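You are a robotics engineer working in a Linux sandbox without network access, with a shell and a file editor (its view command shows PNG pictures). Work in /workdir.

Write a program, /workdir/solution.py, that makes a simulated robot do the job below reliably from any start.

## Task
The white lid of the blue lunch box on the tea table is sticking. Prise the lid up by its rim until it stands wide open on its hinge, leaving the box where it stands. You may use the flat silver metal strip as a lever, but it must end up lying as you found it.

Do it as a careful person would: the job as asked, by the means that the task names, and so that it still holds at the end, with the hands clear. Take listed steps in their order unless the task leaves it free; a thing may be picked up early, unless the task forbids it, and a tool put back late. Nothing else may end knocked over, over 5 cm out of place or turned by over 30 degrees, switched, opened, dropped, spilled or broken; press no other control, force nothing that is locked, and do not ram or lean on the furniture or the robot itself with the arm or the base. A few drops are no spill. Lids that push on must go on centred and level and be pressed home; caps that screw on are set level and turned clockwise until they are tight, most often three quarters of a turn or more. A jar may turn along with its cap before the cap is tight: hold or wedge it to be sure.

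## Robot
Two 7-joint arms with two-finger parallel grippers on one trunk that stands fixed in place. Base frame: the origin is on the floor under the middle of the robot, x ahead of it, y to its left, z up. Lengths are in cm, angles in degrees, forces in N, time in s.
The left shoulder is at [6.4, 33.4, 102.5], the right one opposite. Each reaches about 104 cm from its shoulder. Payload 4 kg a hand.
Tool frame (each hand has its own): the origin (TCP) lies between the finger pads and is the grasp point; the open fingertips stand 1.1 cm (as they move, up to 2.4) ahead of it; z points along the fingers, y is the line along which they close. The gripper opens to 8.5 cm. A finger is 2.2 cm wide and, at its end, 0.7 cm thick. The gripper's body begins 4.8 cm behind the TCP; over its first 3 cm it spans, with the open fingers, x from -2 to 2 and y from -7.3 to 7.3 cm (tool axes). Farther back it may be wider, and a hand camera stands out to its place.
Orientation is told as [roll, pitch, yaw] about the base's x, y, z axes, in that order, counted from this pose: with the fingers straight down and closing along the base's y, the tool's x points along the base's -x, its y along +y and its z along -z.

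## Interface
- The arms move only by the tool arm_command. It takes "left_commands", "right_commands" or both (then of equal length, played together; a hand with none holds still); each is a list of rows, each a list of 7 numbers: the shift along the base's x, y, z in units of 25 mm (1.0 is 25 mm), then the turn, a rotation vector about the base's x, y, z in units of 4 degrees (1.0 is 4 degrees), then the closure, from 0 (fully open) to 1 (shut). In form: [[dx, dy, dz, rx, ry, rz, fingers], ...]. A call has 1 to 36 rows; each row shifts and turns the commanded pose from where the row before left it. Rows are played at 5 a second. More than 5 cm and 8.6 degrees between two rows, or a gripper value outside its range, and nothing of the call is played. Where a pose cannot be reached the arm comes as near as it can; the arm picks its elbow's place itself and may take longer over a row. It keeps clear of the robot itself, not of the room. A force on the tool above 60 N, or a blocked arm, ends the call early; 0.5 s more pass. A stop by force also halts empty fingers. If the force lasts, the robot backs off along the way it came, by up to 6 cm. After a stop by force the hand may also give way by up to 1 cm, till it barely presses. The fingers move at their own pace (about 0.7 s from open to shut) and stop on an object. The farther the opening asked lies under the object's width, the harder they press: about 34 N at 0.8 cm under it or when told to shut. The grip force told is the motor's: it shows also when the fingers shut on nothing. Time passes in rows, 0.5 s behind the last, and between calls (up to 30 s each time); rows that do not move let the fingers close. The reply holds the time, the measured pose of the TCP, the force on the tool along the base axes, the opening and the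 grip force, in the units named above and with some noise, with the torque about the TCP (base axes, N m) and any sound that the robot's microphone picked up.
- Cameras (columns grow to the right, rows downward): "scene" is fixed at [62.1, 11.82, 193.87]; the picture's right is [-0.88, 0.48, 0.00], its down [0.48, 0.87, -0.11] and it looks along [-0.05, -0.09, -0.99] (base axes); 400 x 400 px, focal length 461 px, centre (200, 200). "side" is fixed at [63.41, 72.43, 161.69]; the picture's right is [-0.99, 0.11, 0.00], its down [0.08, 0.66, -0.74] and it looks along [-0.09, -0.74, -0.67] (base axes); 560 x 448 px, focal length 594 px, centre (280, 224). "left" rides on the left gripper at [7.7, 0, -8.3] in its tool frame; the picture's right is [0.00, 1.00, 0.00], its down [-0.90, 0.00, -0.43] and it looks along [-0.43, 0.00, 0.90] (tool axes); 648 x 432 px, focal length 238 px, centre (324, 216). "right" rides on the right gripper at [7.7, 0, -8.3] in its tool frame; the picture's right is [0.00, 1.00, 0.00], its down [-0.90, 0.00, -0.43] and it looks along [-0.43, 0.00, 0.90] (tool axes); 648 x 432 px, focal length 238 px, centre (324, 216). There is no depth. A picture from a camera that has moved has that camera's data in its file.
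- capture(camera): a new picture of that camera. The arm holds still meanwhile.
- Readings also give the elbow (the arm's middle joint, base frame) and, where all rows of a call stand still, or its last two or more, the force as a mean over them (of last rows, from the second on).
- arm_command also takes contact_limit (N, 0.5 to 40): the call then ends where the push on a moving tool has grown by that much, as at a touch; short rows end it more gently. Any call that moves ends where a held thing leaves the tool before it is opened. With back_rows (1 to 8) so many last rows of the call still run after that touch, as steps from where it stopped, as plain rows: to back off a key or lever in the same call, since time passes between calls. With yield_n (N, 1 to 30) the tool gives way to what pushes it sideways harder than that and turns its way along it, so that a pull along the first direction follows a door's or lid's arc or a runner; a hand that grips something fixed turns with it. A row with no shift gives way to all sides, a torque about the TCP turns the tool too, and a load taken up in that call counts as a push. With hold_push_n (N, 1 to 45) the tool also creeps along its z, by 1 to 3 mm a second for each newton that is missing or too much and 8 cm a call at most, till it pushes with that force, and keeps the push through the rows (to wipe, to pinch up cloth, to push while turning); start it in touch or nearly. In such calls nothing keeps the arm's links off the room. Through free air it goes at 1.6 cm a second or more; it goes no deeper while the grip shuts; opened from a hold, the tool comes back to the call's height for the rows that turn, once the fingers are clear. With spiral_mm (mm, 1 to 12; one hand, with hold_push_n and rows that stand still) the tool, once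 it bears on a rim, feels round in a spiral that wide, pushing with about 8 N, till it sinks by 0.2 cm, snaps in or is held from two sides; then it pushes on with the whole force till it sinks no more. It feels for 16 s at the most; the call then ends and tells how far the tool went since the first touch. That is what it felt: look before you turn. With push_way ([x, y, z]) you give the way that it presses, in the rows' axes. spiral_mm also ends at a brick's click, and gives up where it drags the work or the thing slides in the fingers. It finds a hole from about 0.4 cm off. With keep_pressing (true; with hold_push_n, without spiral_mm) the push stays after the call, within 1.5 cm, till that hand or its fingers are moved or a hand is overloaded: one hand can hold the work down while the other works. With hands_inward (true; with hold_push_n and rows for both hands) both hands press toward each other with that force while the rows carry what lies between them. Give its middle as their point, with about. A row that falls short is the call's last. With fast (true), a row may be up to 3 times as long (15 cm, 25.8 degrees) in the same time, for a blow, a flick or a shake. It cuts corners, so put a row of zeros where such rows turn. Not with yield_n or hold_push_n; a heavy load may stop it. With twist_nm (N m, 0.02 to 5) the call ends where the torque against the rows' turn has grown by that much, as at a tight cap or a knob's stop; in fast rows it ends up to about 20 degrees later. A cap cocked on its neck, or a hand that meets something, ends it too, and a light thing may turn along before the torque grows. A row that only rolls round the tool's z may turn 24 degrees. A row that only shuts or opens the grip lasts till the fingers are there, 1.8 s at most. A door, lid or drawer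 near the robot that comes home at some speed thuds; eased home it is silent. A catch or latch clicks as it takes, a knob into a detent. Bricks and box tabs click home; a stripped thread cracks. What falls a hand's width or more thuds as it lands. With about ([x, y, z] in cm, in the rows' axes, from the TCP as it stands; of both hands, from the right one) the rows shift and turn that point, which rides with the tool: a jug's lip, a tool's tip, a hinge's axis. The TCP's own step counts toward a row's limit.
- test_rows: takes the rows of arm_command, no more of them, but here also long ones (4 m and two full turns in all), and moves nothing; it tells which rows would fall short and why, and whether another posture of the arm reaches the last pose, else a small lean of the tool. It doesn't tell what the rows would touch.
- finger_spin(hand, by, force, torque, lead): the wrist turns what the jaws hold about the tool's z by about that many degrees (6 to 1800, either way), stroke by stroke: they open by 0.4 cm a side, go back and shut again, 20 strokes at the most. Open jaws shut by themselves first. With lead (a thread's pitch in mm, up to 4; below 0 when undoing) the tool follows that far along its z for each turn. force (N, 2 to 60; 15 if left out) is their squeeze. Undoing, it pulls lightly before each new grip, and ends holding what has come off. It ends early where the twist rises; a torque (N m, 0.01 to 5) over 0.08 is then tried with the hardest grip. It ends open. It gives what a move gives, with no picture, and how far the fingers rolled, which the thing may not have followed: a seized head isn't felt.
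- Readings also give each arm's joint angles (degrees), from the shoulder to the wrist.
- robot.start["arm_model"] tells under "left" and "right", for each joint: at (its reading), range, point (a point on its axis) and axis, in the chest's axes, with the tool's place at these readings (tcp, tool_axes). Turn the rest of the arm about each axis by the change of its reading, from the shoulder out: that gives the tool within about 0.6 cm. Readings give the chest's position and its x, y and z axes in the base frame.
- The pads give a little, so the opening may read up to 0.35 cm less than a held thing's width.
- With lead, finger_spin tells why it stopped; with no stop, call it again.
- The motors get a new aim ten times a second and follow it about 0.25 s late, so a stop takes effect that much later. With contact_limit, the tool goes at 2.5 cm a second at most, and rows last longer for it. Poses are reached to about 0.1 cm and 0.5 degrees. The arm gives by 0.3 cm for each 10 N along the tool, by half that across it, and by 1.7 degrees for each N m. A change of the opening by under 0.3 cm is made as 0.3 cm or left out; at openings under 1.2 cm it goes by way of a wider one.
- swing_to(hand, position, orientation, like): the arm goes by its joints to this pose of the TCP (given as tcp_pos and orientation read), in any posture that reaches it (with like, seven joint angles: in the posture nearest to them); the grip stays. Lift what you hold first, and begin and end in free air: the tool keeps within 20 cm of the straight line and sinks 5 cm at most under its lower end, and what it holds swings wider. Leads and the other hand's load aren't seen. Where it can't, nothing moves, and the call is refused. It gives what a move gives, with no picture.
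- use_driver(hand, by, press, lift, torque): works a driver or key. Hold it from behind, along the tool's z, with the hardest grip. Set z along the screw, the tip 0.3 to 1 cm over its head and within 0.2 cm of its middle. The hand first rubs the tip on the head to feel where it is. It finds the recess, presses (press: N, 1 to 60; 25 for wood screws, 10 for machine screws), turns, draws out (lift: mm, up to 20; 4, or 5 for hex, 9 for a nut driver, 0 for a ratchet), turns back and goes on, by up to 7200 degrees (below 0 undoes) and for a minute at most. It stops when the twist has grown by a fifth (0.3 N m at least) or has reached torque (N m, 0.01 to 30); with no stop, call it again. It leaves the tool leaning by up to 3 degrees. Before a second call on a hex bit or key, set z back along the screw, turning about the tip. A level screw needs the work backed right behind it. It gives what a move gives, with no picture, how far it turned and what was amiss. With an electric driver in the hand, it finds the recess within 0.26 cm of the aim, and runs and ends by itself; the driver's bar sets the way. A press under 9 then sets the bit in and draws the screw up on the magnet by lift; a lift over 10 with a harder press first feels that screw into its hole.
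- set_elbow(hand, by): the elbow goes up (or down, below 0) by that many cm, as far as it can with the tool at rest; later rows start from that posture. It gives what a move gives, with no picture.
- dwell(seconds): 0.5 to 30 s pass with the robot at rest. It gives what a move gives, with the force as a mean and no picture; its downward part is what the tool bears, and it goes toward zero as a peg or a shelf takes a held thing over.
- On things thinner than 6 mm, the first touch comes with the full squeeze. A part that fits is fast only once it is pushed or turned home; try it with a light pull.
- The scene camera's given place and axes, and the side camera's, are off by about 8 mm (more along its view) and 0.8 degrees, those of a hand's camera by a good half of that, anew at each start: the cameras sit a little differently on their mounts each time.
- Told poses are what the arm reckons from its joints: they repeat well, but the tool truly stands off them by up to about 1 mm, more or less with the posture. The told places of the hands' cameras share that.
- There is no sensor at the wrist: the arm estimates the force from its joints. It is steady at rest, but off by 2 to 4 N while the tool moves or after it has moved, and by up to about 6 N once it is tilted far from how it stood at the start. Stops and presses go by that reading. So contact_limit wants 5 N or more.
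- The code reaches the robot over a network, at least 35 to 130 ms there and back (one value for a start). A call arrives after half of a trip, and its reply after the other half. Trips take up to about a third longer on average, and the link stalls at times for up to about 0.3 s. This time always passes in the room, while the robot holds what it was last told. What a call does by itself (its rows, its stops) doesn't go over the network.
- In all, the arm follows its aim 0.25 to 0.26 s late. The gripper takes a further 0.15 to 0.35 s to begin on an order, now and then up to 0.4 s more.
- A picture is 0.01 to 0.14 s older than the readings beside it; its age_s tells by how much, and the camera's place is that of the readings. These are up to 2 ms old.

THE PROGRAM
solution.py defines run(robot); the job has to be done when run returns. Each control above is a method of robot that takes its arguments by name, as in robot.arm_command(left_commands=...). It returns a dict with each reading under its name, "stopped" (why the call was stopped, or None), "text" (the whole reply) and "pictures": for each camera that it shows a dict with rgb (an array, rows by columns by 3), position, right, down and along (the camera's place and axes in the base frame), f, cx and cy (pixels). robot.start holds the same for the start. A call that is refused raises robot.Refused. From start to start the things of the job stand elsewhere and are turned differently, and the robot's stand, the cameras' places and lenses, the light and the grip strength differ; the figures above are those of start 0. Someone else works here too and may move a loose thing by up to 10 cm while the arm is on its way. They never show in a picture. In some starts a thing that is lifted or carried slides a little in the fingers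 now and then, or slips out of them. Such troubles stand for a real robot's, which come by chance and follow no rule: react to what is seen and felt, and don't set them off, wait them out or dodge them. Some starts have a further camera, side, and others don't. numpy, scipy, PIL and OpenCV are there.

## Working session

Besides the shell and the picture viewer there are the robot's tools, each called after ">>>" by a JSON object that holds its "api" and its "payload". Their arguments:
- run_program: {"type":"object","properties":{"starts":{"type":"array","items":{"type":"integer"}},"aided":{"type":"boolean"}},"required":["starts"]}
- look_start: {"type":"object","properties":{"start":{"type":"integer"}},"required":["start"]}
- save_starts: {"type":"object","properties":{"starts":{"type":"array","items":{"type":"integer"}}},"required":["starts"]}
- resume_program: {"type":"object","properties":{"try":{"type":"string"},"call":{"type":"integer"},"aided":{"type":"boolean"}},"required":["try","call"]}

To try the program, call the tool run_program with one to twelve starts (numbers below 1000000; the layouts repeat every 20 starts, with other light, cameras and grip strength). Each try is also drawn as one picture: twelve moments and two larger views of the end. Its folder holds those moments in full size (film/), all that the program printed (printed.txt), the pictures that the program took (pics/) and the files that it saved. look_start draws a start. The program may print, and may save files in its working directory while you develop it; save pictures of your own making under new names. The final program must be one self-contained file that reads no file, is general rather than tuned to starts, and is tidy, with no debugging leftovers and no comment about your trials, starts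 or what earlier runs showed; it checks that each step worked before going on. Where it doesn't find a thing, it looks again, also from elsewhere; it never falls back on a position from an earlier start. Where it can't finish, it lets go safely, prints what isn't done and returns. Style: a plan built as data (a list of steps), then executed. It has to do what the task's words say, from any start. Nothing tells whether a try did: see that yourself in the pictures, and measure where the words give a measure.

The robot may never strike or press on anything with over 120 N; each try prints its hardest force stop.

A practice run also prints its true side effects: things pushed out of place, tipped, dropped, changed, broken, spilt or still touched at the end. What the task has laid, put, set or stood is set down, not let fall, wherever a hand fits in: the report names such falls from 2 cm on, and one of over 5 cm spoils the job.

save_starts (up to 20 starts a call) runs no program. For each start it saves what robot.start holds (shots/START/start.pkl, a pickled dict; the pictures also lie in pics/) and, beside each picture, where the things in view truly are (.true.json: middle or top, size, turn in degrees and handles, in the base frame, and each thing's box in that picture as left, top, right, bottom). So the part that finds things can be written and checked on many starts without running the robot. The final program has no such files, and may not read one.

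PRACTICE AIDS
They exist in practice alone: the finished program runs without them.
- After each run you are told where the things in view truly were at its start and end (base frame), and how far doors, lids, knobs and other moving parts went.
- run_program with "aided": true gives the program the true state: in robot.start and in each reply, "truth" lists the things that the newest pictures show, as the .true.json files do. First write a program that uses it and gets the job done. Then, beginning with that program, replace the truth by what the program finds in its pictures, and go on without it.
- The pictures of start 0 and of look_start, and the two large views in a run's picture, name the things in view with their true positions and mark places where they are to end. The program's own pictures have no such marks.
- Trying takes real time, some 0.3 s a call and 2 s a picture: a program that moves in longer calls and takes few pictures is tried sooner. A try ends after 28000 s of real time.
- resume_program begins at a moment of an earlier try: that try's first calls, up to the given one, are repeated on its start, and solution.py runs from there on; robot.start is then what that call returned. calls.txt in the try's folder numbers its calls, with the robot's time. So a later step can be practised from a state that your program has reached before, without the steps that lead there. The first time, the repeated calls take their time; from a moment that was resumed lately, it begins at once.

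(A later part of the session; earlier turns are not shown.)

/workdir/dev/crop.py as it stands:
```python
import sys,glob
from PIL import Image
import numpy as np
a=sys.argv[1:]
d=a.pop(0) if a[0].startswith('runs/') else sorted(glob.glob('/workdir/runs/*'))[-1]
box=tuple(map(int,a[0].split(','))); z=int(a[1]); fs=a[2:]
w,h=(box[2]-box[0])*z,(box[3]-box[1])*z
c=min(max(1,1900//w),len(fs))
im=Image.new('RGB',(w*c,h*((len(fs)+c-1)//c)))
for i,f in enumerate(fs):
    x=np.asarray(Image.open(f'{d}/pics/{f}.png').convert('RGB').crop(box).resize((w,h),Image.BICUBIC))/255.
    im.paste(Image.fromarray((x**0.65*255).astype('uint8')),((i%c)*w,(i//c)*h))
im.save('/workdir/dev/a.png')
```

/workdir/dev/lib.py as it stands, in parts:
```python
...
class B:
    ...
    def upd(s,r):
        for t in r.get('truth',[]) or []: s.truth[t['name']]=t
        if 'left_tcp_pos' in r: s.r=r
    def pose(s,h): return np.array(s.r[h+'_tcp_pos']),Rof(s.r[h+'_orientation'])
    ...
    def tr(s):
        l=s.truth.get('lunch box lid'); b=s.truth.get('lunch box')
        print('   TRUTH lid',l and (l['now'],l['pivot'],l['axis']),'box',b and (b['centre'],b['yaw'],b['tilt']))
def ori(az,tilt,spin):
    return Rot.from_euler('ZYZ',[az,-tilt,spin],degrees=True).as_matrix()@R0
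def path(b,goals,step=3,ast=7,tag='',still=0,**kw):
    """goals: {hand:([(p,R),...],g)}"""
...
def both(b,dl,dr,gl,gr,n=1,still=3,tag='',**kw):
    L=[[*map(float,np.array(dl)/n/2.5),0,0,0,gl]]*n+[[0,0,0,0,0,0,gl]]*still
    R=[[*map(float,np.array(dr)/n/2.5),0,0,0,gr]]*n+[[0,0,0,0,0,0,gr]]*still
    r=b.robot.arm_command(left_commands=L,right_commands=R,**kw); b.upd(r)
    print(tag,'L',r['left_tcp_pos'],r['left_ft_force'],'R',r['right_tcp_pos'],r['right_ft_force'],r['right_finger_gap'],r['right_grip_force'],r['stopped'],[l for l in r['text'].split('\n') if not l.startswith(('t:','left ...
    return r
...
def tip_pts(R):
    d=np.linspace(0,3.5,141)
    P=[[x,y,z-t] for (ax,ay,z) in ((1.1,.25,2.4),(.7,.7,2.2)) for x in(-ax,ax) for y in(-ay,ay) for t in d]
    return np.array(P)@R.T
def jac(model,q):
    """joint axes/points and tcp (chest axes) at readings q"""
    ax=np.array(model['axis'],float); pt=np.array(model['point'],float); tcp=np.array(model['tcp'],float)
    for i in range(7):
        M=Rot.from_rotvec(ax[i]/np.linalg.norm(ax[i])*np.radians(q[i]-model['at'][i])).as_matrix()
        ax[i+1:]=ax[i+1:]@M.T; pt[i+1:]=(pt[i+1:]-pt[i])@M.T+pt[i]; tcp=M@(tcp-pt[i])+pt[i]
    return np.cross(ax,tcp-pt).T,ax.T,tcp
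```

View /workdir/dev/b.png

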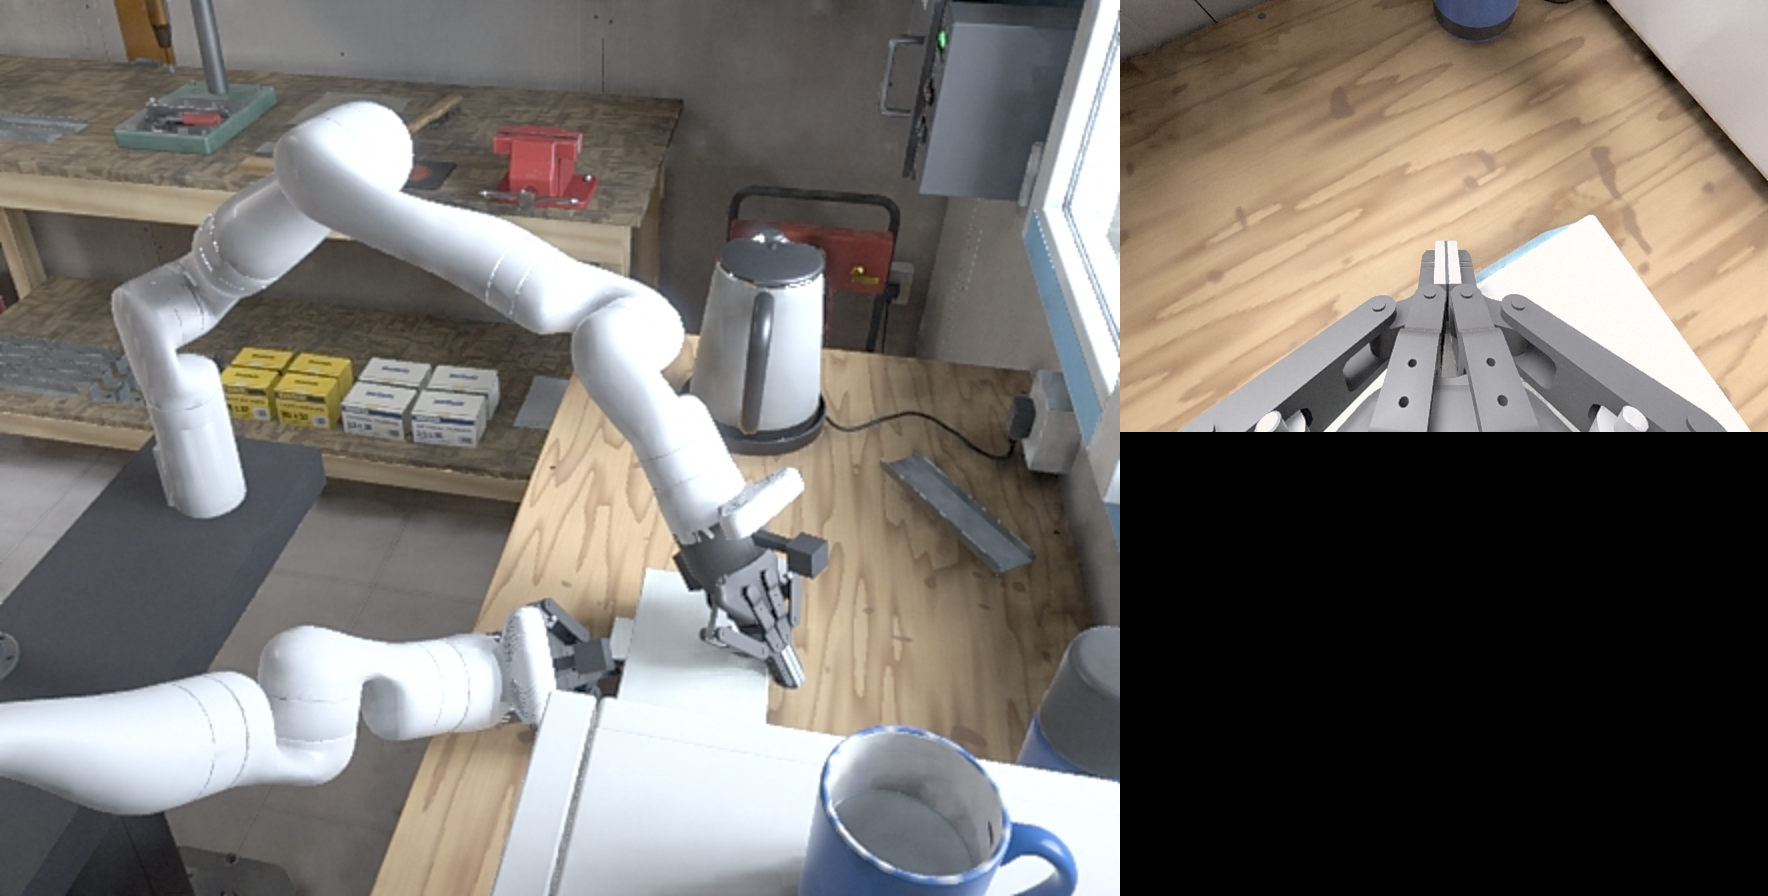

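```bash
cd /workdir; cat > dev/opt.py <<'EOF'
exec(open('dev/lib.py').read())
def boxpts(x0,x1,y0,y1,z0,z1,n=4):
    return [[x,y,z] for x in np.linspace(x0,x1,n) for y in np.linspace(y0,y1,n) for z in np.linspace(z0,z1,n)]
body=boxpts(-1.4,1.4,-1.3,1.3,-2.5,-1.3)+boxpts(-1.95,1.95,-1.8,1.8,-7,-2)
for t in np.linspace(0,1,8): body+=[[x,s*(2.7+3.5*t),-1.8-4.5*t] for x in(-1.3,1.3) for s in(-1,1)]
for z in np.linspace(-8.5,-31,12): body+=[[(3.9 if z>-14 else 4.6)*np.cos(a),(3.9 if z>-14 else 4.6)*np.sin(a),z] for a in np.linspace(0,6.28,17)]
body+=boxpts(-6.8,-3.7,-1.7,1.7,-11,-6.5)+boxpts(6.3,9.6,-1.4,1.4,-11,-7.7)+boxpts(4,7.8,-4.6,4.6,-18,-14.5)
body=np.array(body)
def dbox(P,lo,hi): return np.linalg.norm(np.maximum(0,np.maximum(np.array(lo)-P,P-np.array(hi))),axis=1).min()
def evalp(az,tilt,spin,xc=-1.3):
    R=ori(az,tilt,spin); P=tip_pts(R); k=P[P[:,0].argmax()]; S=P-k
    best=None
    for Yc in np.arange(1.5,-2.5,-0.1):
        U=S[(S[:,0]>-1.8)&(S[:,1]+Yc>-2.5)]
        c=U[U[:,2].argmax()]
        U2=S[(S[:,0]>-2.8)&(S[:,1]+Yc>-2.5)]; c2=U2[U2[:,2].argmax()]
        if c[0]>xc and np.allclose(c,c2): best=(Yc,c);break
    if best is None: return None
    Yc,c=best; h=5-c[2]; dY=-c[1]
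    if dY<0.8: return None
    beta=np.degrees(np.arctan2(c[2],dY))
    cap=(0.7*np.cos(np.radians(beta))*11.3+5.3-h-0.48)/13.1-0.035
    Bp=body@R.T-k+[0,Yc,h]
    return dict(az=az,tilt=tilt,spin=spin,Yc=round(Yc,1),h=round(h,2),dY=round(dY,2),beta=round(beta),cap=round(cap,3),table=round(Bp[:,2].min(),1),box=round(dbox(Bp,[0,-9.5,0],[12.6,9.5,5.3]),1),tab=round(dbox(Bp,[-1.8,-2.5,5],[0,2.5,5.3]),1),mw=round(dbox(Bp,[-4,-70,0],[40,-25,28]),1))
if __name__=='__main__':
    res=[]
    for az in range(40,81,5):
      for tilt in range(58,80,3):
        for spin in range(0,360,15):
            e=evalp(az,tilt,spin)
            if e and e['table']>=0.8 and e['box']>=0.4 and e['mw']>1.5 and e['h']<4.4 and e['tab']>0.1: res.append(e)
    res.sort(key=lambda e:-e['cap'])
    for e in res[:40]: print(e)
    print(evalp(52,61,135))
EOF
python3 dev/opt.py | sed 's/np.float64//g'
```

```text
{'az': 60, 'tilt': 61, 'spin': 105, 'Yc': (-1.3), 'h': (3.7), 'dY': (1.18), 'beta': 48, 'cap': (0.457), 'table': (1.9), 'box': (1.2), 'tab': (1.3), 'mw': (3.1)}
{'az': 60, 'tilt': 61, 'spin': 285, 'Yc': (-1.3), 'h': (3.7), 'dY': (1.18), 'beta': 48, 'cap': (0.457), 'table': (1.9), 'box': (1.2), 'tab': (1.3), 'mw': (4.8)}
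{'az': 65, 'tilt': 67, 'spin': 105, 'Yc': (-1.2), 'h': (3.39), 'dY': (1.28), 'beta': 51, 'cap': (0.45), 'table': (0.9), 'box': (0.8), 'tab': (1.2), 'mw': (2.7)}
{'az': 65, 'tilt': 67, 'spin': 285, 'Yc': (-1.2), 'h': (3.39), 'dY': (1.28), 'beta': 51, 'cap': (0.45), 'table': (0.9), 'box': (0.8), 'tab': (1.2), 'mw': (3.0)}
{'az': 65, 'tilt': 64, 'spin': 105, 'Yc': (-1.2), 'h': (3.26), 'dY': (1.28), 'beta': 54, 'cap': (0.442), 'table': (1.3), 'box': (0.8), 'tab': (1.1), 'mw': (3.0)}
{'az': 65, 'tilt': 64, 'spin': 285, 'Yc': (-1.2), 'h': (3.26), 'dY': (1.28), 'beta': 54, 'cap': (0.442), 'table': (1.3), 'box': (0.8), 'tab': (1.1), 'mw': (3.0)}
{'az': 55, 'tilt': 67, 'spin': 105, 'Yc': (-1.6), 'h': (4.03), 'dY': (0.89), 'beta': 48, 'cap': (0.433), 'table': (1.1), 'box': (1.6), 'tab': (1.6), 'mw': (2.9)}
{'az': 55, 'tilt': 67, 'spin': 285, 'Yc': (-1.6), 'h': (4.03), 'dY': (0.89), 'beta': 48, 'cap': (0.433), 'table': (1.1), 'box': (1.6), 'tab': (1.6), 'mw': (6.6)}
{'az': 65, 'tilt': 58, 'spin': 105, 'Yc': (-1.2), 'h': (2.97), 'dY': (1.28), 'beta': 58, 'cap': (0.429), 'table': (2.2), 'box': (0.8), 'tab': (0.9), 'mw': (3.0)}
{'az': 65, 'tilt': 58, 'spin': 285, 'Yc': (-1.2), 'h': (2.97), 'dY': (1.28), 'beta': 58, 'cap': (0.429), 'table': (2.2), 'box': (0.8), 'tab': (0.9), 'mw': (3.0)}
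{'az': 65, 'tilt': 61, 'spin': 105, 'Yc': (-1.3), 'h': (3.17), 'dY': (1.2), 'beta': 57, 'cap': (0.422), 'table': (1.8), 'box': (0.8), 'tab': (1.1), 'mw': (3.1)}
{'az': 65, 'tilt': 61, 'spin': 285, 'Yc': (-1.3), 'h': (3.17), 'dY': (1.2), 'beta': 57, 'cap': (0.422), 'table': (1.8), 'box': (0.8), 'tab': (1.1), 'mw': (3.1)}
{'az': 55, 'tilt': 64, 'spin': 105, 'Yc': (-1.6), 'h': (3.92), 'dY': (0.9), 'beta': 50, 'cap': (0.421), 'table': (1.6), 'box': (1.6), 'tab': (1.6), 'mw': (3.0)}
{'az': 55, 'tilt': 64, 'spin': 285, 'Yc': (-1.6), 'h': (3.92), 'dY': (0.9), 'beta': 50, 'cap': (0.421), 'table': (1.6), 'box': (1.6), 'tab': (1.6), 'mw': (6.6)}
{'az': 60, 'tilt': 67, 'spin': 105, 'Yc': (-1.5), 'h': (3.48), 'dY': (0.98), 'beta': 57, 'cap': (0.395), 'table': (1.0), 'box': (1.2), 'tab': (1.4), 'mw': (2.6)}
{'az': 60, 'tilt': 67, 'spin': 285, 'Yc': (-1.5), 'h': (3.48), 'dY': (0.98), 'beta': 57, 'cap': (0.395), 'table': (1.0), 'box': (1.2), 'tab': (1.4), 'mw': (4.9)}
{'az': 60, 'tilt': 64, 'spin': 105, 'Yc': (-1.6), 'h': (3.41), 'dY': (0.89), 'beta': 61, 'cap': (0.368), 'table': (1.5), 'box': (1.2), 'tab': (1.4), 'mw': (2.8)}
{'az': 60, 'tilt': 64, 'spin': 285, 'Yc': (-1.6), 'h': (3.41), 'dY': (0.89), 'beta': 61, 'cap': (0.368), 'table': (1.5), 'box': (1.2), 'tab': (1.4), 'mw': (4.8)}
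None
```

```bash
cd /workdir; cat > dev/opt2.py <<'EOF'
exec(open('dev/opt.py').read().split("if __name__")[0])
from scipy.spatial import ConvexHull
from scipy.optimize import linprog
V=np.array([[x,y,zz] for (ax,ay,z) in ((1.1,.25,2.4),(.7,.7,2.2)) for x in(-ax,ax) for y in(-ay,ay) for zz in (z,-1.35)])
EQ=np.unique(ConvexHull(V).equations.round(5),axis=0)
def contact(R,Yc):
    P=V@R.T; k=P[P[:,0].argmax()]
    A=EQ[:,:3]@R.T; bb=-EQ[:,3]-A@(k-[0,Yc,0])
    r=linprog([0,0,-1],A_ub=A,b_ub=bb,bounds=[(-1.8,0),(-2.5,2.5),(None,None)])
    if r.status: return None
    n=-(r.ineqlin.marginals@A); n/=np.linalg.norm(n)
    return k,r.x,n
def cap(c,n,Yc,N=40,mu=0.7,mode='min'):
    h=5-c[2]; d=np.array([c[1]-Yc,c[2]]); 
    s=np.array([-d[1],d[0]])/np.linalg.norm(d)
    if s[1]>0: s=-s
    best=None
    for Tx in (np.arange(-30,39,0.5) if mode=='min' else np.arange(39,-30,-0.5)):
        Nw=N-Tx; ty,tz=mu*Nw*s
        Tz=(17.5+N*5.3-0.48*N-Nw*h-tz*11.3-Tx*5)/13.1
        T=np.array([Tx,-ty,Tz])
        if Tz>0 and T@n/np.linalg.norm(T)>=np.cos(np.arctan(mu)): return Tz-0.035*N,Tx,Tz+tz
    return 0,0,0
def ev(az,tilt,spin,Yc):
    R=ori(az,tilt,spin); o=contact(R,Yc)
    if o is None: return None
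    k,c,n=o; h=5-c[2]; Bp=body@R.T-k+[0,Yc,h]
    zl=(c-[0,Yc,0]+k)@R[:,2]
    a=cap(c,n,Yc); b=cap(c,n,Yc,mode='max')
    return dict(az=az,tilt=tilt,spin=spin,Yc=round(Yc,1),h=round(h,2),dY=round(Yc-c[1],2),zl=round(zl,1),n=n.round(2).tolist(),F=round(a[0],1),Tx=a[1],Fz=round(a[2],1),Fworst=round(b[0],1),table=round(Bp[:,2].min(),1),box=round(dbox(Bp,[0,-9.5,0],[12.6,9.5,5.3]),1),tab=round(dbox(Bp,[-1.8,-2.5,5],[0,2.5,5.3]),1),mw=round(dbox(Bp,[-4,-70,0],[40,-25,28]),1))
if __name__=='__main__':
    from multiprocessing import Pool
    args=[(az,tilt,spin,Yc) for az in range(-30,76,5) for tilt in range(58,77,3) for spin in range(60,196,15) for Yc in np.arange(-2,2.1,0.5)]
    with Pool() as p: res=p.starmap(ev,args,50)
    res=[e for e in res if e and e['table']>=0.8 and e['box']>=0.4 and e['mw']>1.5 and e['h']<4.4 and e['tab']>0.1 and e['zl']>-1.2]
    res.sort(key=lambda e:-e['F'])
    for e in res[:45]: print(e)
    print(ev(52,61,135,-0.7))
    import pickle; pickle.dump(res,open('dev/opt2.pkl','wb'))
EOF
nproc; time python3 dev/opt2.py | sed 's/np.float64//g'
```

```text
2
{'az': 60, 'tilt': 61, 'spin': 105, 'Yc': (-0.5), 'h': (3.18), 'dY': (2.0), 'zl': (-0.8), 'n': [0.01, 0.53, 0.84], 'F': (40.4), 'Tx': (-30.0), 'Fz': (5.5), 'Fworst': (14.6), 'table': (1.4), 'box': (1.2), 'tab': (0.6), 'mw': (3.9)}
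{'az': 60, 'tilt': 58, 'spin': 105, 'Yc': (-0.5), 'h': (2.98), 'dY': (2.0), 'zl': (-0.9), 'n': [0.03, 0.57, 0.82], 'F': (39.9), 'Tx': (-30.0), 'Fz': (6.8), 'Fworst': (14.2), 'table': (1.8), 'box': (1.1), 'tab': (0.5), 'mw': (4.3)}
{'az': 65, 'tilt': 64, 'spin': 105, 'Yc': (-0.5), 'h': (2.87), 'dY': (2.0), 'zl': (-0.8), 'n': [-0.0, 0.47, 0.88], 'F': (39.7), 'Tx': (-30.0), 'Fz': (7.5), 'Fworst': (14.7), 'table': (1.0), 'box': (0.8), 'tab': (0.5), 'mw': (3.4)}
{'az': 65, 'tilt': 61, 'spin': 105, 'Yc': (-0.5), 'h': (2.68), 'dY': (2.0), 'zl': (-0.9), 'n': [-0.0, 0.52, 0.85], 'F': (39.4), 'Tx': (-30.0), 'Fz': (8.8), 'Fworst': (14.5), 'table': (1.3), 'box': (0.8), 'tab': (0.4), 'mw': (3.3)}
{'az': 65, 'tilt': 58, 'spin': 105, 'Yc': (-0.5), 'h': (2.48), 'dY': (2.0), 'zl': (-1.1), 'n': [-0.0, 0.57, 0.82], 'F': (39.1), 'Tx': (-30.0), 'Fz': (10.1), 'Fworst': (14.1), 'table': (1.7), 'box': (0.8), 'tab': (0.3), 'mw': (3.3)}
{'az': 55, 'tilt': 67, 'spin': 105, 'Yc': (-1.0), 'h': (3.71), 'dY': (1.5), 'zl': (-0.2), 'n': [0.0, 0.46, 0.89], 'F': (38.3), 'Tx': (-30.0), 'Fz': (2.6), 'Fworst': (14.4), 'table': (0.8), 'box': (1.6), 'tab': (1.1), 'mw': (3.4)}
{'az': 55, 'tilt': 64, 'spin': 105, 'Yc': (-1.0), 'h': (3.56), 'dY': (1.5), 'zl': (-0.3), 'n': [0.03, 0.5, 0.87], 'F': (37.6), 'Tx': (-30.0), 'Fz': (3.6), 'Fworst': (13.8), 'table': (1.2), 'box': (1.6), 'tab': (1.0), 'mw': (3.6)}
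{'az': 60, 'tilt': 61, 'spin': 105, 'Yc': (-1.0), 'h': (3.5), 'dY': (1.5), 'zl': (-0.3), 'n': [0.01, 0.53, 0.84], 'F': (37.3), 'Tx': (-30.0), 'Fz': (4.1), 'Fworst': (13.7), 'table': (1.7), 'box': (1.2), 'tab': (1.0), 'mw': (3.4)}
{'az': 65, 'tilt': 67, 'spin': 120, 'Yc': (-1.0), 'h': (3.46), 'dY': (1.5), 'zl': (-0.1), 'n': [-0.0, 0.42, 0.91], 'F': (37.1), 'Tx': (-30.0), 'Fz': (4.3), 'Fworst': (14.2), 'table': (1.0), 'box': (0.5), 'tab': (1.1), 'mw': (3.1)}
{'az': 55, 'tilt': 61, 'spin': 105, 'Yc': (-1.0), 'h': (3.4), 'dY': (1.5), 'zl': (-0.4), 'n': [0.06, 0.53, 0.84], 'F': (36.9), 'Tx': (-30.0), 'Fz': (4.7), 'Fworst': (13.0), 'table': (1.6), 'box': (1.5), 'tab': (0.9), 'mw': (3.8)}
{'az': 60, 'tilt': 58, 'spin': 105, 'Yc': (-1.0), 'h': (3.33), 'dY': (1.5), 'zl': (-0.3), 'n': [0.03, 0.57, 0.82], 'F': (36.6), 'Tx': (-30.0), 'Fz': (5.2), 'Fworst': (13.2), 'table': (2.1), 'box': (1.1), 'tab': (0.9), 'mw': (3.8)}
{'az': 65, 'tilt': 64, 'spin': 120, 'Yc': (-1.0), 'h': (3.31), 'dY': (1.5), 'zl': (-0.2), 'n': [0.0, 0.47, 0.88], 'F': (36.5), 'Tx': (-30.0), 'Fz': (5.3), 'Fworst': (14.0), 'table': (1.4), 'box': (0.5), 'tab': (1.0), 'mw': (3.2)}
{'az': 65, 'tilt': 67, 'spin': 105, 'Yc': (-1.0), 'h': (3.29), 'dY': (1.5), 'zl': (-0.1), 'n': [-0.0, 0.42, 0.91], 'F': (36.4), 'Tx': (-30.0), 'Fz': (5.5), 'Fworst': (14.2), 'table': (0.8), 'box': (0.8), 'tab': (1.0), 'mw': (2.9)}
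{'az': 60, 'tilt': 67, 'spin': 105, 'Yc': (-1.0), 'h': (3.23), 'dY': (1.5), 'zl': (-0.2), 'n': [-0.0, 0.44, 0.9], 'F': (36.2), 'Tx': (-30.0), 'Fz': (5.9), 'Fworst': (13.8), 'table': (0.8), 'box': (1.2), 'tab': (0.9), 'mw': (3.1)}
{'az': 55, 'tilt': 64, 'spin': 150, 'Yc': (-1.0), 'h': (3.66), 'dY': (1.5), 'zl': (-0.2), 'n': [0.08, 0.47, 0.88], 'F': (35.9), 'Tx': (-26.0), 'Fz': (2.8), 'Fworst': (13.5), 'table': (0.8), 'box': (0.6), 'tab': (1.0), 'mw': (6.2)}
{'az': 65, 'tilt': 61, 'spin': 120, 'Yc': (-1.0), 'h': (3.16), 'dY': (1.5), 'zl': (-0.3), 'n': [-0.0, 0.52, 0.85], 'F': (35.9), 'Tx': (-30.0), 'Fz': (6.4), 'Fworst': (13.5), 'table': (1.8), 'box': (0.4), 'tab': (0.9), 'mw': (3.0)}
{'az': 65, 'tilt': 64, 'spin': 105, 'Yc': (-1.0), 'h': (3.14), 'dY': (1.5), 'zl': (-0.2), 'n': [-0.0, 0.47, 0.88], 'F': (35.9), 'Tx': (-30.0), 'Fz': (6.5), 'Fworst': (13.7), 'table': (1.2), 'box': (0.8), 'tab': (0.9), 'mw': (3.1)}
{'az': 60, 'tilt': 64, 'spin': 105, 'Yc': (-1.0), 'h': (3.07), 'dY': (1.5), 'zl': (-0.3), 'n': [-0.0, 0.49, 0.87], 'F': (35.6), 'Tx': (-30.0), 'Fz': (7.0), 'Fworst': (13.6), 'table': (1.2), 'box': (1.2), 'tab': (0.8), 'mw': (3.4)}
{'az': 55, 'tilt': 58, 'spin': 105, 'Yc': (-1.0), 'h': (3.23), 'dY': (1.5), 'zl': (-0.5), 'n': [0.08, 0.57, 0.82], 'F': (35.4), 'Tx': (-28.5), 'Fz': (5.8), 'Fworst': (12.5), 'table': (2.0), 'box': (1.5), 'tab': (0.8), 'mw': (4.1)}
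{'az': 65, 'tilt': 58, 'spin': 120, 'Yc': (-1.0), 'h': (2.99), 'dY': (1.5), 'zl': (-0.4), 'n': [-0.0, 0.57, 0.82], 'F': (35.4), 'Tx': (-30.0), 'Fz': (7.5), 'Fworst': (13.0), 'table': (2.2), 'box': (0.4), 'tab': (0.8), 'mw': (3.1)}
{'az': 65, 'tilt': 61, 'spin': 105, 'Yc': (-1.0), 'h': (2.99), 'dY': (1.5), 'zl': (-0.3), 'n': [-0.0, 0.52, 0.85], 'F': (35.4), 'Tx': (-30.0), 'Fz': (7.5), 'Fworst': (13.3), 'table': (1.6), 'box': (0.8), 'tab': (0.8), 'mw': (3.2)}
{'az': 65, 'tilt': 58, 'spin': 105, 'Yc': (-1.0), 'h': (2.82), 'dY': (1.5), 'zl': (-0.4), 'n': [-0.0, 0.57, 0.82], 'F': (35.0), 'Tx': (-30.0), 'Fz': (8.6), 'Fworst': (12.9), 'table': (2.0), 'box': (0.8), 'tab': (0.7), 'mw': (3.1)}
{'az': 55, 'tilt': 61, 'spin': 150, 'Yc': (-1.0), 'h': (3.5), 'dY': (1.5), 'zl': (-0.3), 'n': [0.11, 0.5, 0.86], 'F': (34.3), 'Tx': (-24.5), 'Fz': (3.8), 'Fworst': (12.7), 'table': (1.2), 'box': (0.6), 'tab': (0.9), 'mw': (6.7)}
{'az': 55, 'tilt': 67, 'spin': 105, 'Yc': (-1.5), 'h': (3.97), 'dY': (1.0), 'zl': (0.3), 'n': [0.0, 0.46, 0.89], 'F': (33.8), 'Tx': (-29.0), 'Fz': (1.6), 'Fworst': (13.4), 'table': (1.1), 'box': (1.6), 'tab': (1.5), 'mw': (3.0)}
{'az': 50, 'tilt': 61, 'spin': 165, 'Yc': (-1.5), 'h': (3.9), 'dY': (1.0), 'zl': (0.4), 'n': [-0.0, 0.59, 0.81], 'F': (33.7), 'Tx': (-30.0), 'Fz': (2.1), 'Fworst': (12.6), 'table': (1.2), 'box': (0.7), 'tab': (1.4), 'mw': (7.9)}
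{'az': 65, 'tilt': 67, 'spin': 90, 'Yc': (-0.5), 'h': (3.42), 'dY': (2.0), 'zl': (-0.6), 'n': [0.17, 0.35, 0.92], 'F': (33.6), 'Tx': (-17.5), 'Fz': (3.4), 'Fworst': (13.7), 'table': (0.9), 'box': (0.9), 'tab': (0.7), 'mw': (2.9)}
{'az': 60, 'tilt': 61, 'spin': 105, 'Yc': (-1.5), 'h': (3.81), 'dY': (1.0), 'zl': (0.3), 'n': [0.01, 0.53, 0.84], 'F': (33.0), 'Tx': (-30.0), 'Fz': (2.8), 'Fworst': (12.6), 'table': (2.0), 'box': (1.2), 'tab': (1.5), 'mw': (2.9)}
{'az': 45, 'tilt': 61, 'spin': 165, 'Yc': (-1.5), 'h': (3.8), 'dY': (1.0), 'zl': (0.2), 'n': [-0.0, 0.62, 0.79], 'F': (32.9), 'Tx': (-30.0), 'Fz': (2.9), 'Fworst': (12.3), 'table': (1.1), 'box': (1.0), 'tab': (1.2), 'mw': (8.9)}
{'az': 65, 'tilt': 64, 'spin': 90, 'Yc': (-0.5), 'h': (3.24), 'dY': (2.0), 'zl': (-0.7), 'n': [0.19, 0.4, 0.9], 'F': (32.9), 'Tx': (-17.0), 'Fz': (4.3), 'Fworst': (12.9), 'table': (1.3), 'box': (0.9), 'tab': (0.6), 'mw': (3.1)}
{'az': 50, 'tilt': 58, 'spin': 165, 'Yc': (-1.5), 'h': (3.78), 'dY': (1.0), 'zl': (0.3), 'n': [-0.0, 0.63, 0.77], 'F': (32.7), 'Tx': (-30.0), 'Fz': (3.0), 'Fworst': (12.2), 'table': (1.7), 'box': (0.7), 'tab': (1.3), 'mw': (8.0)}
{'az': 55, 'tilt': 58, 'spin': 150, 'Yc': (-1.0), 'h': (3.34), 'dY': (1.5), 'zl': (-0.4), 'n': [0.13, 0.54, 0.83], 'F': (32.6), 'Tx': (-22.5), 'Fz': (4.7), 'Fworst': (12.1), 'table': (1.6), 'box': (0.5), 'tab': (0.8), 'mw': (6.7)}
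{'az': 65, 'tilt': 61, 'spin': 90, 'Yc': (-0.5), 'h': (3.06), 'dY': (2.0), 'zl': (-0.8), 'n': [0.2, 0.44, 0.87], 'F': (32.2), 'Tx': (-16.5), 'Fz': (5.3), 'Fworst': (12.5), 'table': (1.6), 'box': (0.8), 'tab': (0.5), 'mw': (3.2)}
{'az': 60, 'tilt': 58, 'spin': 105, 'Yc': (-1.5), 'h': (3.68), 'dY': (1.0), 'zl': (0.2), 'n': [0.03, 0.57, 0.82], 'F': (32.0), 'Tx': (-30.0), 'Fz': (3.8), 'Fworst': (11.7), 'table': (2.5), 'box': (1.1), 'tab': (1.4), 'mw': (3.3)}
{'az': 60, 'tilt': 67, 'spin': 90, 'Yc': (-0.5), 'h': (3.39), 'dY': (2.0), 'zl': (-0.7), 'n': [0.2, 0.34, 0.92], 'F': (32.0), 'Tx': (-15.0), 'Fz': (3.4), 'Fworst': (13.3), 'table': (0.9), 'box': (1.2), 'tab': (0.6), 'mw': (3.3)}
{'az': 45, 'tilt': 58, 'spin': 165, 'Yc': (-1.5), 'h': (3.66), 'dY': (1.0), 'zl': (0.0), 'n': [0.02, 0.65, 0.76], 'F': (31.8), 'Tx': (-30.0), 'Fz': (3.9), 'Fworst': (11.7), 'table': (1.6), 'box': (1.0), 'tab': (1.2), 'mw': (9.3)}
{'az': 55, 'tilt': 64, 'spin': 105, 'Yc': (-1.5), 'h': (3.85), 'dY': (1.0), 'zl': (0.2), 'n': [0.03, 0.5, 0.87], 'F': (31.8), 'Tx': (-27.0), 'Fz': (2.5), 'Fworst': (12.4), 'table': (1.5), 'box': (1.6), 'tab': (1.4), 'mw': (3.1)}
{'az': 60, 'tilt': 64, 'spin': 135, 'Yc': (-1.5), 'h': (3.74), 'dY': (1.0), 'zl': (0.3), 'n': [0.0, 0.49, 0.87], 'F': (31.7), 'Tx': (-28.5), 'Fz': (3.3), 'Fworst': (12.6), 'table': (1.7), 'box': (0.6), 'tab': (1.5), 'mw': (4.3)}
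{'az': 60, 'tilt': 67, 'spin': 135, 'Yc': (-1.5), 'h': (3.85), 'dY': (1.0), 'zl': (0.4), 'n': [0.0, 0.44, 0.9], 'F': (31.6), 'Tx': (-26.5), 'Fz': (2.4), 'Fworst': (13.2), 'table': (1.2), 'box': (0.6), 'tab': (1.6), 'mw': (3.9)}
{'az': 65, 'tilt': 58, 'spin': 90, 'Yc': (-0.5), 'h': (2.86), 'dY': (2.0), 'zl': (-0.9), 'n': [0.22, 0.48, 0.85], 'F': (31.6), 'Tx': (-16.0), 'Fz': (6.2), 'Fworst': (12.1), 'table': (2.0), 'box': (0.8), 'tab': (0.4), 'mw': (3.3)}
{'az': 60, 'tilt': 61, 'spin': 135, 'Yc': (-1.5), 'h': (3.61), 'dY': (1.0), 'zl': (0.2), 'n': [-0.0, 0.54, 0.84], 'F': (31.5), 'Tx': (-30.0), 'Fz': (4.3), 'Fworst': (12.2), 'table': (2.1), 'box': (0.6), 'tab': (1.4), 'mw': (4.6)}
{'az': 60, 'tilt': 70, 'spin': 135, 'Yc': (-1.5), 'h': (3.97), 'dY': (1.0), 'zl': (0.4), 'n': [0.0, 0.39, 0.92], 'F': (31.5), 'Tx': (-24.5), 'Fz': (1.6), 'Fworst': (13.8), 'table': (0.8), 'box': (0.6), 'tab': (1.7), 'mw': (3.5)}
{'az': 60, 'tilt': 64, 'spin': 90, 'Yc': (-0.5), 'h': (3.22), 'dY': (2.0), 'zl': (-0.7), 'n': [0.22, 0.38, 0.9], 'F': (31.1), 'Tx': (-14.0), 'Fz': (4.3), 'Fworst': (12.6), 'table': (1.2), 'box': (1.2), 'tab': (0.5), 'mw': (3.5)}
{'az': 60, 'tilt': 58, 'spin': 135, 'Yc': (-1.5), 'h': (3.48), 'dY': (1.0), 'zl': (0.1), 'n': [0.0, 0.59, 0.81], 'F': (30.7), 'Tx': (-30.0), 'Fz': (5.2), 'Fworst': (11.7), 'table': (2.6), 'box': (0.5), 'tab': (1.3), 'mw': (4.7)}
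{'az': 50, 'tilt': 67, 'spin': 105, 'Yc': (-1.5), 'h': (3.89), 'dY': (1.0), 'zl': (0.2), 'n': [0.04, 0.46, 0.89], 'F': (30.4), 'Tx': (-23.5), 'Fz': (2.1), 'Fworst': (12.8), 'table': (1.0), 'box': (2.0), 'tab': (1.4), 'mw': (4.4)}
{'az': 60, 'tilt': 61, 'spin': 90, 'Yc': (-0.5), 'h': (3.03), 'dY': (2.0), 'zl': (-0.9), 'n': [0.24, 0.42, 0.87], 'F': (30.4), 'Tx': (-13.5), 'Fz': (5.2), 'Fworst': (12.2), 'table': (1.6), 'box': (1.1), 'tab': (0.5), 'mw': (3.7)}
{'az': 52, 'tilt': 61, 'spin': 135, 'Yc': -0.7, 'h': (3.23), 'dY': (1.73), 'zl': (-0.6), 'n': [0.67, -0.0, 0.74], 'F': (14.7), 'Tx': (12.5), 'Fz': (2.7), 'Fworst': (6.1), 'table': (1.8), 'box': (1.2), 'tab': (0.5), 'mw': (6.1)}
real	0m14.506s
user	0m28.348s
sys	0m0.296s
```

```bash
cd /workdir; cat >> dev/lib.py <<'EOF'
def give(b,h):
    J,_,_=jac(b.robot.start['arm_model'][h] if 'arm_model' in b.robot.start else b.model[h],b.r[h+'_joint angles']); z=b.pose(h)[1][:,2]
    return J@np.diag([1/780]*4+[1/640]*3)@J.T/100+0.014*(np.eye(3)+np.outer(z,z))
def st(b,tag=''):
    r=b.r
    print(tag,'L',r['left_tcp_pos'],r['left_ft_force'],'R',r['right_tcp_pos'],r['right_orientation'],r['right_ft_force'],r['right_wrist_torque'],r['right_finger_gap'],r['stopped'],[l for l in r['text'].split('\n') if not l.startswith(('t:','left','right','chest','stop'))])
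EOF
cat > dev/e14.py <<'EOF'
def run(robot):
    b=B(robot)
    lid=b.truth['lunch box lid']; pv=np.array(lid['pivot']); O=np.array([pv[0]-12.6,pv[1],88.])
    RL=ori(-30,37,180); RR=ori(60,61,110)
    Yc=-1.0; Yb=0.0
    P=tip_pts(RL); zt=91.7-P[:,2].min()
    Q=P[P[:,2]+zt<93.3]; k=Q[Q[:,0].argmin()]
    PL=np.array([pv[0]+0.1-k[0],pv[1]+Yb-k[1],zt])
    P=tip_pts(RR); k=P[P[:,0].argmax()]
    S=P-k+[0,Yc,0]; U=S[(S[:,0]>-1.8)&(S[:,1]>-2.5)]; c=U[U[:,2].argmax()]
    h=5-c[2]; print('wall pt',k,'h',h,'tab contact',c)
    PR=O+[0,Yc,h]-k
    ab=(c-[0,Yc,0])*0.7+k
    path(b,{'left':([([42,24,116],ori(0,15,90)),([50,22,112],ori(-20,40,179)),(PL+[0.8,0,8],RL)],1),'right':([([42,-20,116],ori(0,15,-90)),([48,-16,112],ori(10,40,-179)),(PR+[-5,0,8],RR)],1)})
    path(b,{'left':([(PL+[0.8,0,0],RL)],1),'right':([(PR+[-3,0,-0.4],RR)],1)})
    path(b,{'left':([(PL,RL)],1),'right':([(PR+[-0.2,0,-0.4],RR)],1)},step=1,still=3)
    b.cap('right');b.tr()
    path(b,{'left':([(PL,RL)],1),'right':([(PR+[-0.05,0,0.3],RR)],1)},step=0.3,still=3)
    b.cap('right');b.cap('side');b.tr()
    CL,CR=give(b,'left'),give(b,'right'); print(CL,CR)
    for N in (10,9,9):
        r=both(b,CL@np.array([-1,0,-0.4])*N,CR@np.array([1,0,0.05])*N,1,1,n=3,tag='sq')
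        b.cap('right');b.tr()
        if r['stopped']: return
    for i in range(8):
        r=robot.arm_command(right_commands=[[0,0,0,-0.75/4,0,-0.6/4,1]]*2+[[0,0,0,0,0,0,1]]*2,about=[float(v) for v in ab]); b.upd(r); st(b,i)
        b.cap('right');b.tr()
        if b.truth['lunch box lid']['now']>1 or r['stopped']: break
    b.cap('left');b.cap('side')
EOF
cat dev/lib.py dev/e14.py > solution.py
```

```text
(no output)
```

>>> {"api": "run_program", "payload": {"starts": [12], "aided": true}}

```text
start 12: the program ran to its end; ended at 32 s after 32 calls; force stops 0; side effects: lunch box is still touched; lunch box lid is still touched; picture: runs/018_start12/film.png
truly, at the start (base frame, cm): lunch box lid middle [73.8, 1.0, 93.2], turned to -0.0 degrees (shut 0.0, open 120.0); short track offcut middle [99.0, 32.4, 88.6], turned -55.0 degrees; microwave door middle [67.6, -41.4, 102.1], turned to 0.0 degrees (shut 0.0, open 100.0)
truly, at the end (base frame, cm): lunch box lid middle [74.0, 0.8, 93.4], turned to 0.1 degrees (shut 0.0, open 120.0); short track offcut middle [99.0, 32.4, 88.6], turned -55.0 degrees; lunch box middle [74.1, 0.8, 90.6], turned -89.0 degrees; vacuum flask middle [100.7, -14.3, 100.6], turned 0.0 degrees; flask cup middle [100.7, -14.3, 111.2], turned 0.0 degrees; microwave cord middle [101.8, -23.7, 89.3]; microwave door middle [67.6, -41.4, 102.1], turned to 0.0 degrees (shut 0.0, open 100.0); kettle switch middle [66.1, 41.3, 91.8], turned to 0.0 degrees (shut 0.0, open 14.0); kettle middle [75.8, 43.7, 99.4], turned -90.0 degrees; mug middle [86.8, -35.0, 119.7], turned 0.0 degrees
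truly, parts that move: lunch box lid turns from 0 (shut) to 120 (open) degrees: -0 at the start, -0 to 0.1 on the way, 0.1 at the end; microwave door turns from 0 (shut) to 100 (open) degrees: 0 at the start, 0 to 0 on the way, 0 at the end; kettle switch turns from 0 (shut) to 14 (open) degrees: 0 at the start, 0 to 0 on the way, 0 at the end; kettle lid turns from 0 (shut) to 82 (open) degrees: -0 at the start, -0 to -0 on the way, -0 at the end; microwave turntable turns from 0 (shut) to 90 (open) degrees: 0 at the start, 0 to 0 on the way, 0 at the end
 0.00735848]
 [-0.04233581  0.09259616  0.01408851]
 [ 0.00735848  0.01408851  0.07949634]]
sq L [81.16, 0.88, 94.28] [12.9, 1.1, 3.2] R [65.78, -1.39, 92.35] [-10.6, 2.9, -0.9] 0.0 34.6 None []
   TRUTH lid (0.0, [80.5, 1.0, 92.8], [-0.01, 1.0, 0.0]) box ([74.0, 1.0, 90.7], -90.0, 3)
sq L [81.15, 0.89, 94.29] [22.8, 1.2, 6.7] R [65.82, -1.49, 92.38] [-20.5, 1.0, -2.3] 0.0 33.0 None []
   TRUTH lid (0.0, [80.5, 1.0, 92.8], [-0.01, 1.0, 0.0]) box ([74.0, 0.9, 90.7], -89.0, 3)
sq L [81.14, 0.9, 94.29] [32.7, 1.9, 12.1] R [65.86, -1.53, 92.41] [-31.0, 0.8, -2.7] 0.0 32.4 None []
   TRUTH lid (0.0, [80.6, 1.0, 92.8], [-0.01, 1.0, 0.0]) box ([74.0, 0.9, 90.8], -89.0, 3)
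0 L [81.12, 0.9, 94.3] [32.4, 1.8, 12.4] R [65.85, -1.51, 92.36] [-58.5, 16.8, 161.2] [-29.6, 2.4, -2.7] [0.08, 0.31, 0.26] 0.0 None []
   TRUTH lid (0.1, [80.5, 1.0, 92.8], [-0.01, 1.0, 0.0]) box ([74.0, 0.9, 90.7], -89.0, 3)
1 L [81.11, 0.9, 94.31] [32.0, 1.6, 12.5] R [65.82, -1.47, 92.31] [-57.0, 17.2, 160.6] [-28.1, -0.2, -2.9] [0.2, 0.25, 0.72] 0.0 None []
   TRUTH lid (0.1, [80.5, 1.0, 92.8], [-0.01, 1.0, 0.0]) box ([74.0, 0.9, 90.7], -89.0, 3)
2 L [81.1, 0.9, 94.31] [32.1, 1.7, 12.3] R [65.78, -1.42, 92.3] [-55.4, 18.0, 159.9] [-26.8, 2.5, -2.8] [0.02, 0.42, 0.49] 0.0 None []
   TRUTH lid (0.1, [80.5, 1.0, 92.8], [-0.01, 1.0, 0.0]) box ([74.0, 0.9, 90.7], -89.0, 3)
3 L [81.11, 0.89, 94.31] [30.4, 2.6, 12.8] R [65.78, -1.37, 92.33] [-53.7, 18.4, 159.1] [-28.1, 2.8, -1.4] [-0.25, 0.4, 0.45] 0.0 None []
   TRUTH lid (0.1, [80.5, 1.0, 92.8], [-0.01, 1.0, 0.0]) box ([74.0, 0.9, 90.7], -89.0, 3)
4 L [81.11, 0.89, 94.31] [30.2, 2.6, 12.9] R [65.76, -1.34, 92.32] [-52.4, 18.9, 158.6] [-29.0, 2.8, -1.8] [-0.03, 0.19, 0.28] 0.0 None []
   TRUTH lid (0.1, [80.5, 1.0, 92.8], [-0.02, 1.0, 0.0]) box ([74.0, 0.9, 90.7], -89.0, 3)
5 L [81.14, 0.88, 94.31] [30.7, 2.1, 13.0] R [65.78, -1.35, 92.34] [-50.9, 19.4, 158.0] [-31.0, 2.1, -2.2] [-0.11, 0.04, 0.13] 0.0 None []
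   TRUTH lid (0.1, [80.5, 1.0, 92.8], [-0.02, 1.0, 0.0]) box ([74.0, 0.9, 90.7], -89.0, 3)
6 L [81.13, 0.87, 94.31] [30.8, 2.1, 12.8] R [65.76, -1.32, 92.3] [-49.4, 20.1, 157.2] [-29.3, 1.0, -2.4] [0.19, 0.23, 0.56] 0.0 None []
   TRUTH lid (0.1, [80.5, 1.0, 92.8], [-0.02, 1.0, 0.0]) box ([74.0, 0.9, 90.7], -89.0, 2)
7 L [81.13, 0.86, 94.32] [30.5, 1.9, 12.8] R [65.71, -1.29, 92.26] [-48.0, 20.7, 156.2] [-29.4, 1.6, -2.8] [0.05, 0.3, 0.29] 0.0 None []
   TRUTH lid (0.1, [80.5, 1.0, 92.8], [-0.02, 1.0, 0.0]) box ([74.1, 0.8, 90.6], -89.0, 2)
```

```bash
cd /workdir; head -24 runs/018_start12/printed.txt | cut -c1-220; ls runs/018_start12/pics/*.png | xargs -n1 basename | tr '\n' ' '; python3 dev/crop.py 174,130,474,330 2 $(ls runs/018_start12/pics/*_right.png | xargs -n1 basename | sed 's/.png//' | sed -n '2p;3p;6p;8p;11p;14p')
```

```text
wall pt [ 2.05302219  1.3176049  -1.0399602 ] h 2.957167604781265 tab contact [-1.6700066  -2.49094391  2.0428324 ]
 t 10.4 left [81.9, 0.82, 102.46] [0.0, 37.1, 150.0] F [0.6, 1.4, -2.8] gap 0.0 J [22.0, 50.7, 3.7, 43.0, -11.1, 50.1, 13.7] None []
 t 10.4 right [60.72, -1.32, 99.95] [-59.6, 17.6, 160.0] F [-0.5, 1.4, -1.4] gap 0.0 J [-28.7, 51.1, -67.0, 107.2, -60.8, -1.0, 45.0] None []
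 t 12.3 left [82.01, 0.85, 94.26] [0.0, 37.1, 150.0] F [1.3, 0.6, -1.6] gap 0.0 J [21.5, 53.4, 2.1, 52.5, -11.8, 37.8, 16.1] None []
 t 12.3 right [62.78, -1.32, 91.64] [-59.4, 17.4, 160.1] F [1.8, 0.8, 0.6] gap 0.0 J [-28.4, 68.8, -71.4, 106.2, -51.8, -11.6, 50.4] None []
 t 14.0 left [81.15, 0.9, 94.25] [0.0, 37.2, 150.0] F [1.4, 0.3, -1.2] gap 0.0 J [21.8, 52.1, 1.9, 55.4, -11.7, 36.3, 16.1] None []
 t 14.0 right [65.51, -1.32, 91.59] [-59.4, 17.5, 160.1] F [0.5, 0.0, -0.8] gap 0.0 J [-25.8, 65.9, -65.5, 100.8, -54.3, -4.6, 50.6] None []
   TRUTH lid (-0.0, [80.4, 1.0, 92.8], [0.0, 1.0, 0.0]) box ([74.0, 1.0, 90.4], -90.0, 0)
 t 15.8 left [81.16, 0.88, 94.3] [-0.3, 36.7, 149.8] F [2.8, 0.9, -0.3] gap 0.0 J [22.1, 52.3, 2.4, 54.6, -11.5, 37.2, 15.8] None []
 t 15.8 right [65.64, -1.3, 92.27] [-59.4, 17.5, 160.1] F [-1.8, 1.9, -1.3] gap 0.0 J [-25.4, 64.3, -64.4, 100.4, -55.1, -3.2, 50.1] None []
   TRUTH lid (0.0, [80.5, 1.0, 92.8], [0.0, 1.0, 0.0]) box ([74.0, 1.0, 90.7], -90.0, 2)
[[ 0.06092102  0.03795599  0.02747488]
 [ 0.03795599  0.12960392 -0.0117898 ]
 [ 0.02747488 -0.0117898   0.14377332]] [[ 0.07784596 -0.04233581  0.00735848]
 [-0.04233581  0.09259616  0.01408851]
 [ 0.00735848  0.01408851  0.07949634]]
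sq L [81.16, 0.88, 94.28] [12.9, 1.1, 3.2] R [65.78, -1.39, 92.35] [-10.6, 2.9, -0.9] 0.0 34.6 None []
   TRUTH lid (0.0, [80.5, 1.0, 92.8], [-0.01, 1.0, 0.0]) box ([74.0, 1.0, 90.7], -90.0, 3)
sq L [81.15, 0.89, 94.29] [22.8, 1.2, 6.7] R [65.82, -1.49, 92.38] [-20.5, 1.0, -2.3] 0.0 33.0 None []
   TRUTH lid (0.0, [80.5, 1.0, 92.8], [-0.01, 1.0, 0.0]) box ([74.0, 0.9, 90.7], -89.0, 3)
sq L [81.14, 0.9, 94.29] [32.7, 1.9, 12.1] R [65.86, -1.53, 92.41] [-31.0, 0.8, -2.7] 0.0 32.4 None []
   TRUTH lid (0.0, [80.6, 1.0, 92.8], [-0.01, 1.0, 0.0]) box ([74.0, 0.9, 90.8], -89.0, 3)
0 L [81.12, 0.9, 94.3] [32.4, 1.8, 12.4] R [65.85, -1.51, 92.36] [-58.5, 16.8, 161.2] [-29.6, 2.4, -2.7] [0.08, 0.31, 0.26] 0.0 None []
   TRUTH lid (0.1, [80.5, 1.0, 92.8], [-0.01, 1.0, 0.0]) box ([74.0, 0.9, 90.7], -89.0, 3)
000_left.png 000_right.png 000_scene.png 000_side.png 007_right.png 009_right.png 010_side.png 012_right.png 015_right.png 017_right.png 019_right.png 021_right.png 024_right.png 026_right.png 028_right.png 030_right.png 033_right.png 035_right.png 036_left.png 037_side.png 
```

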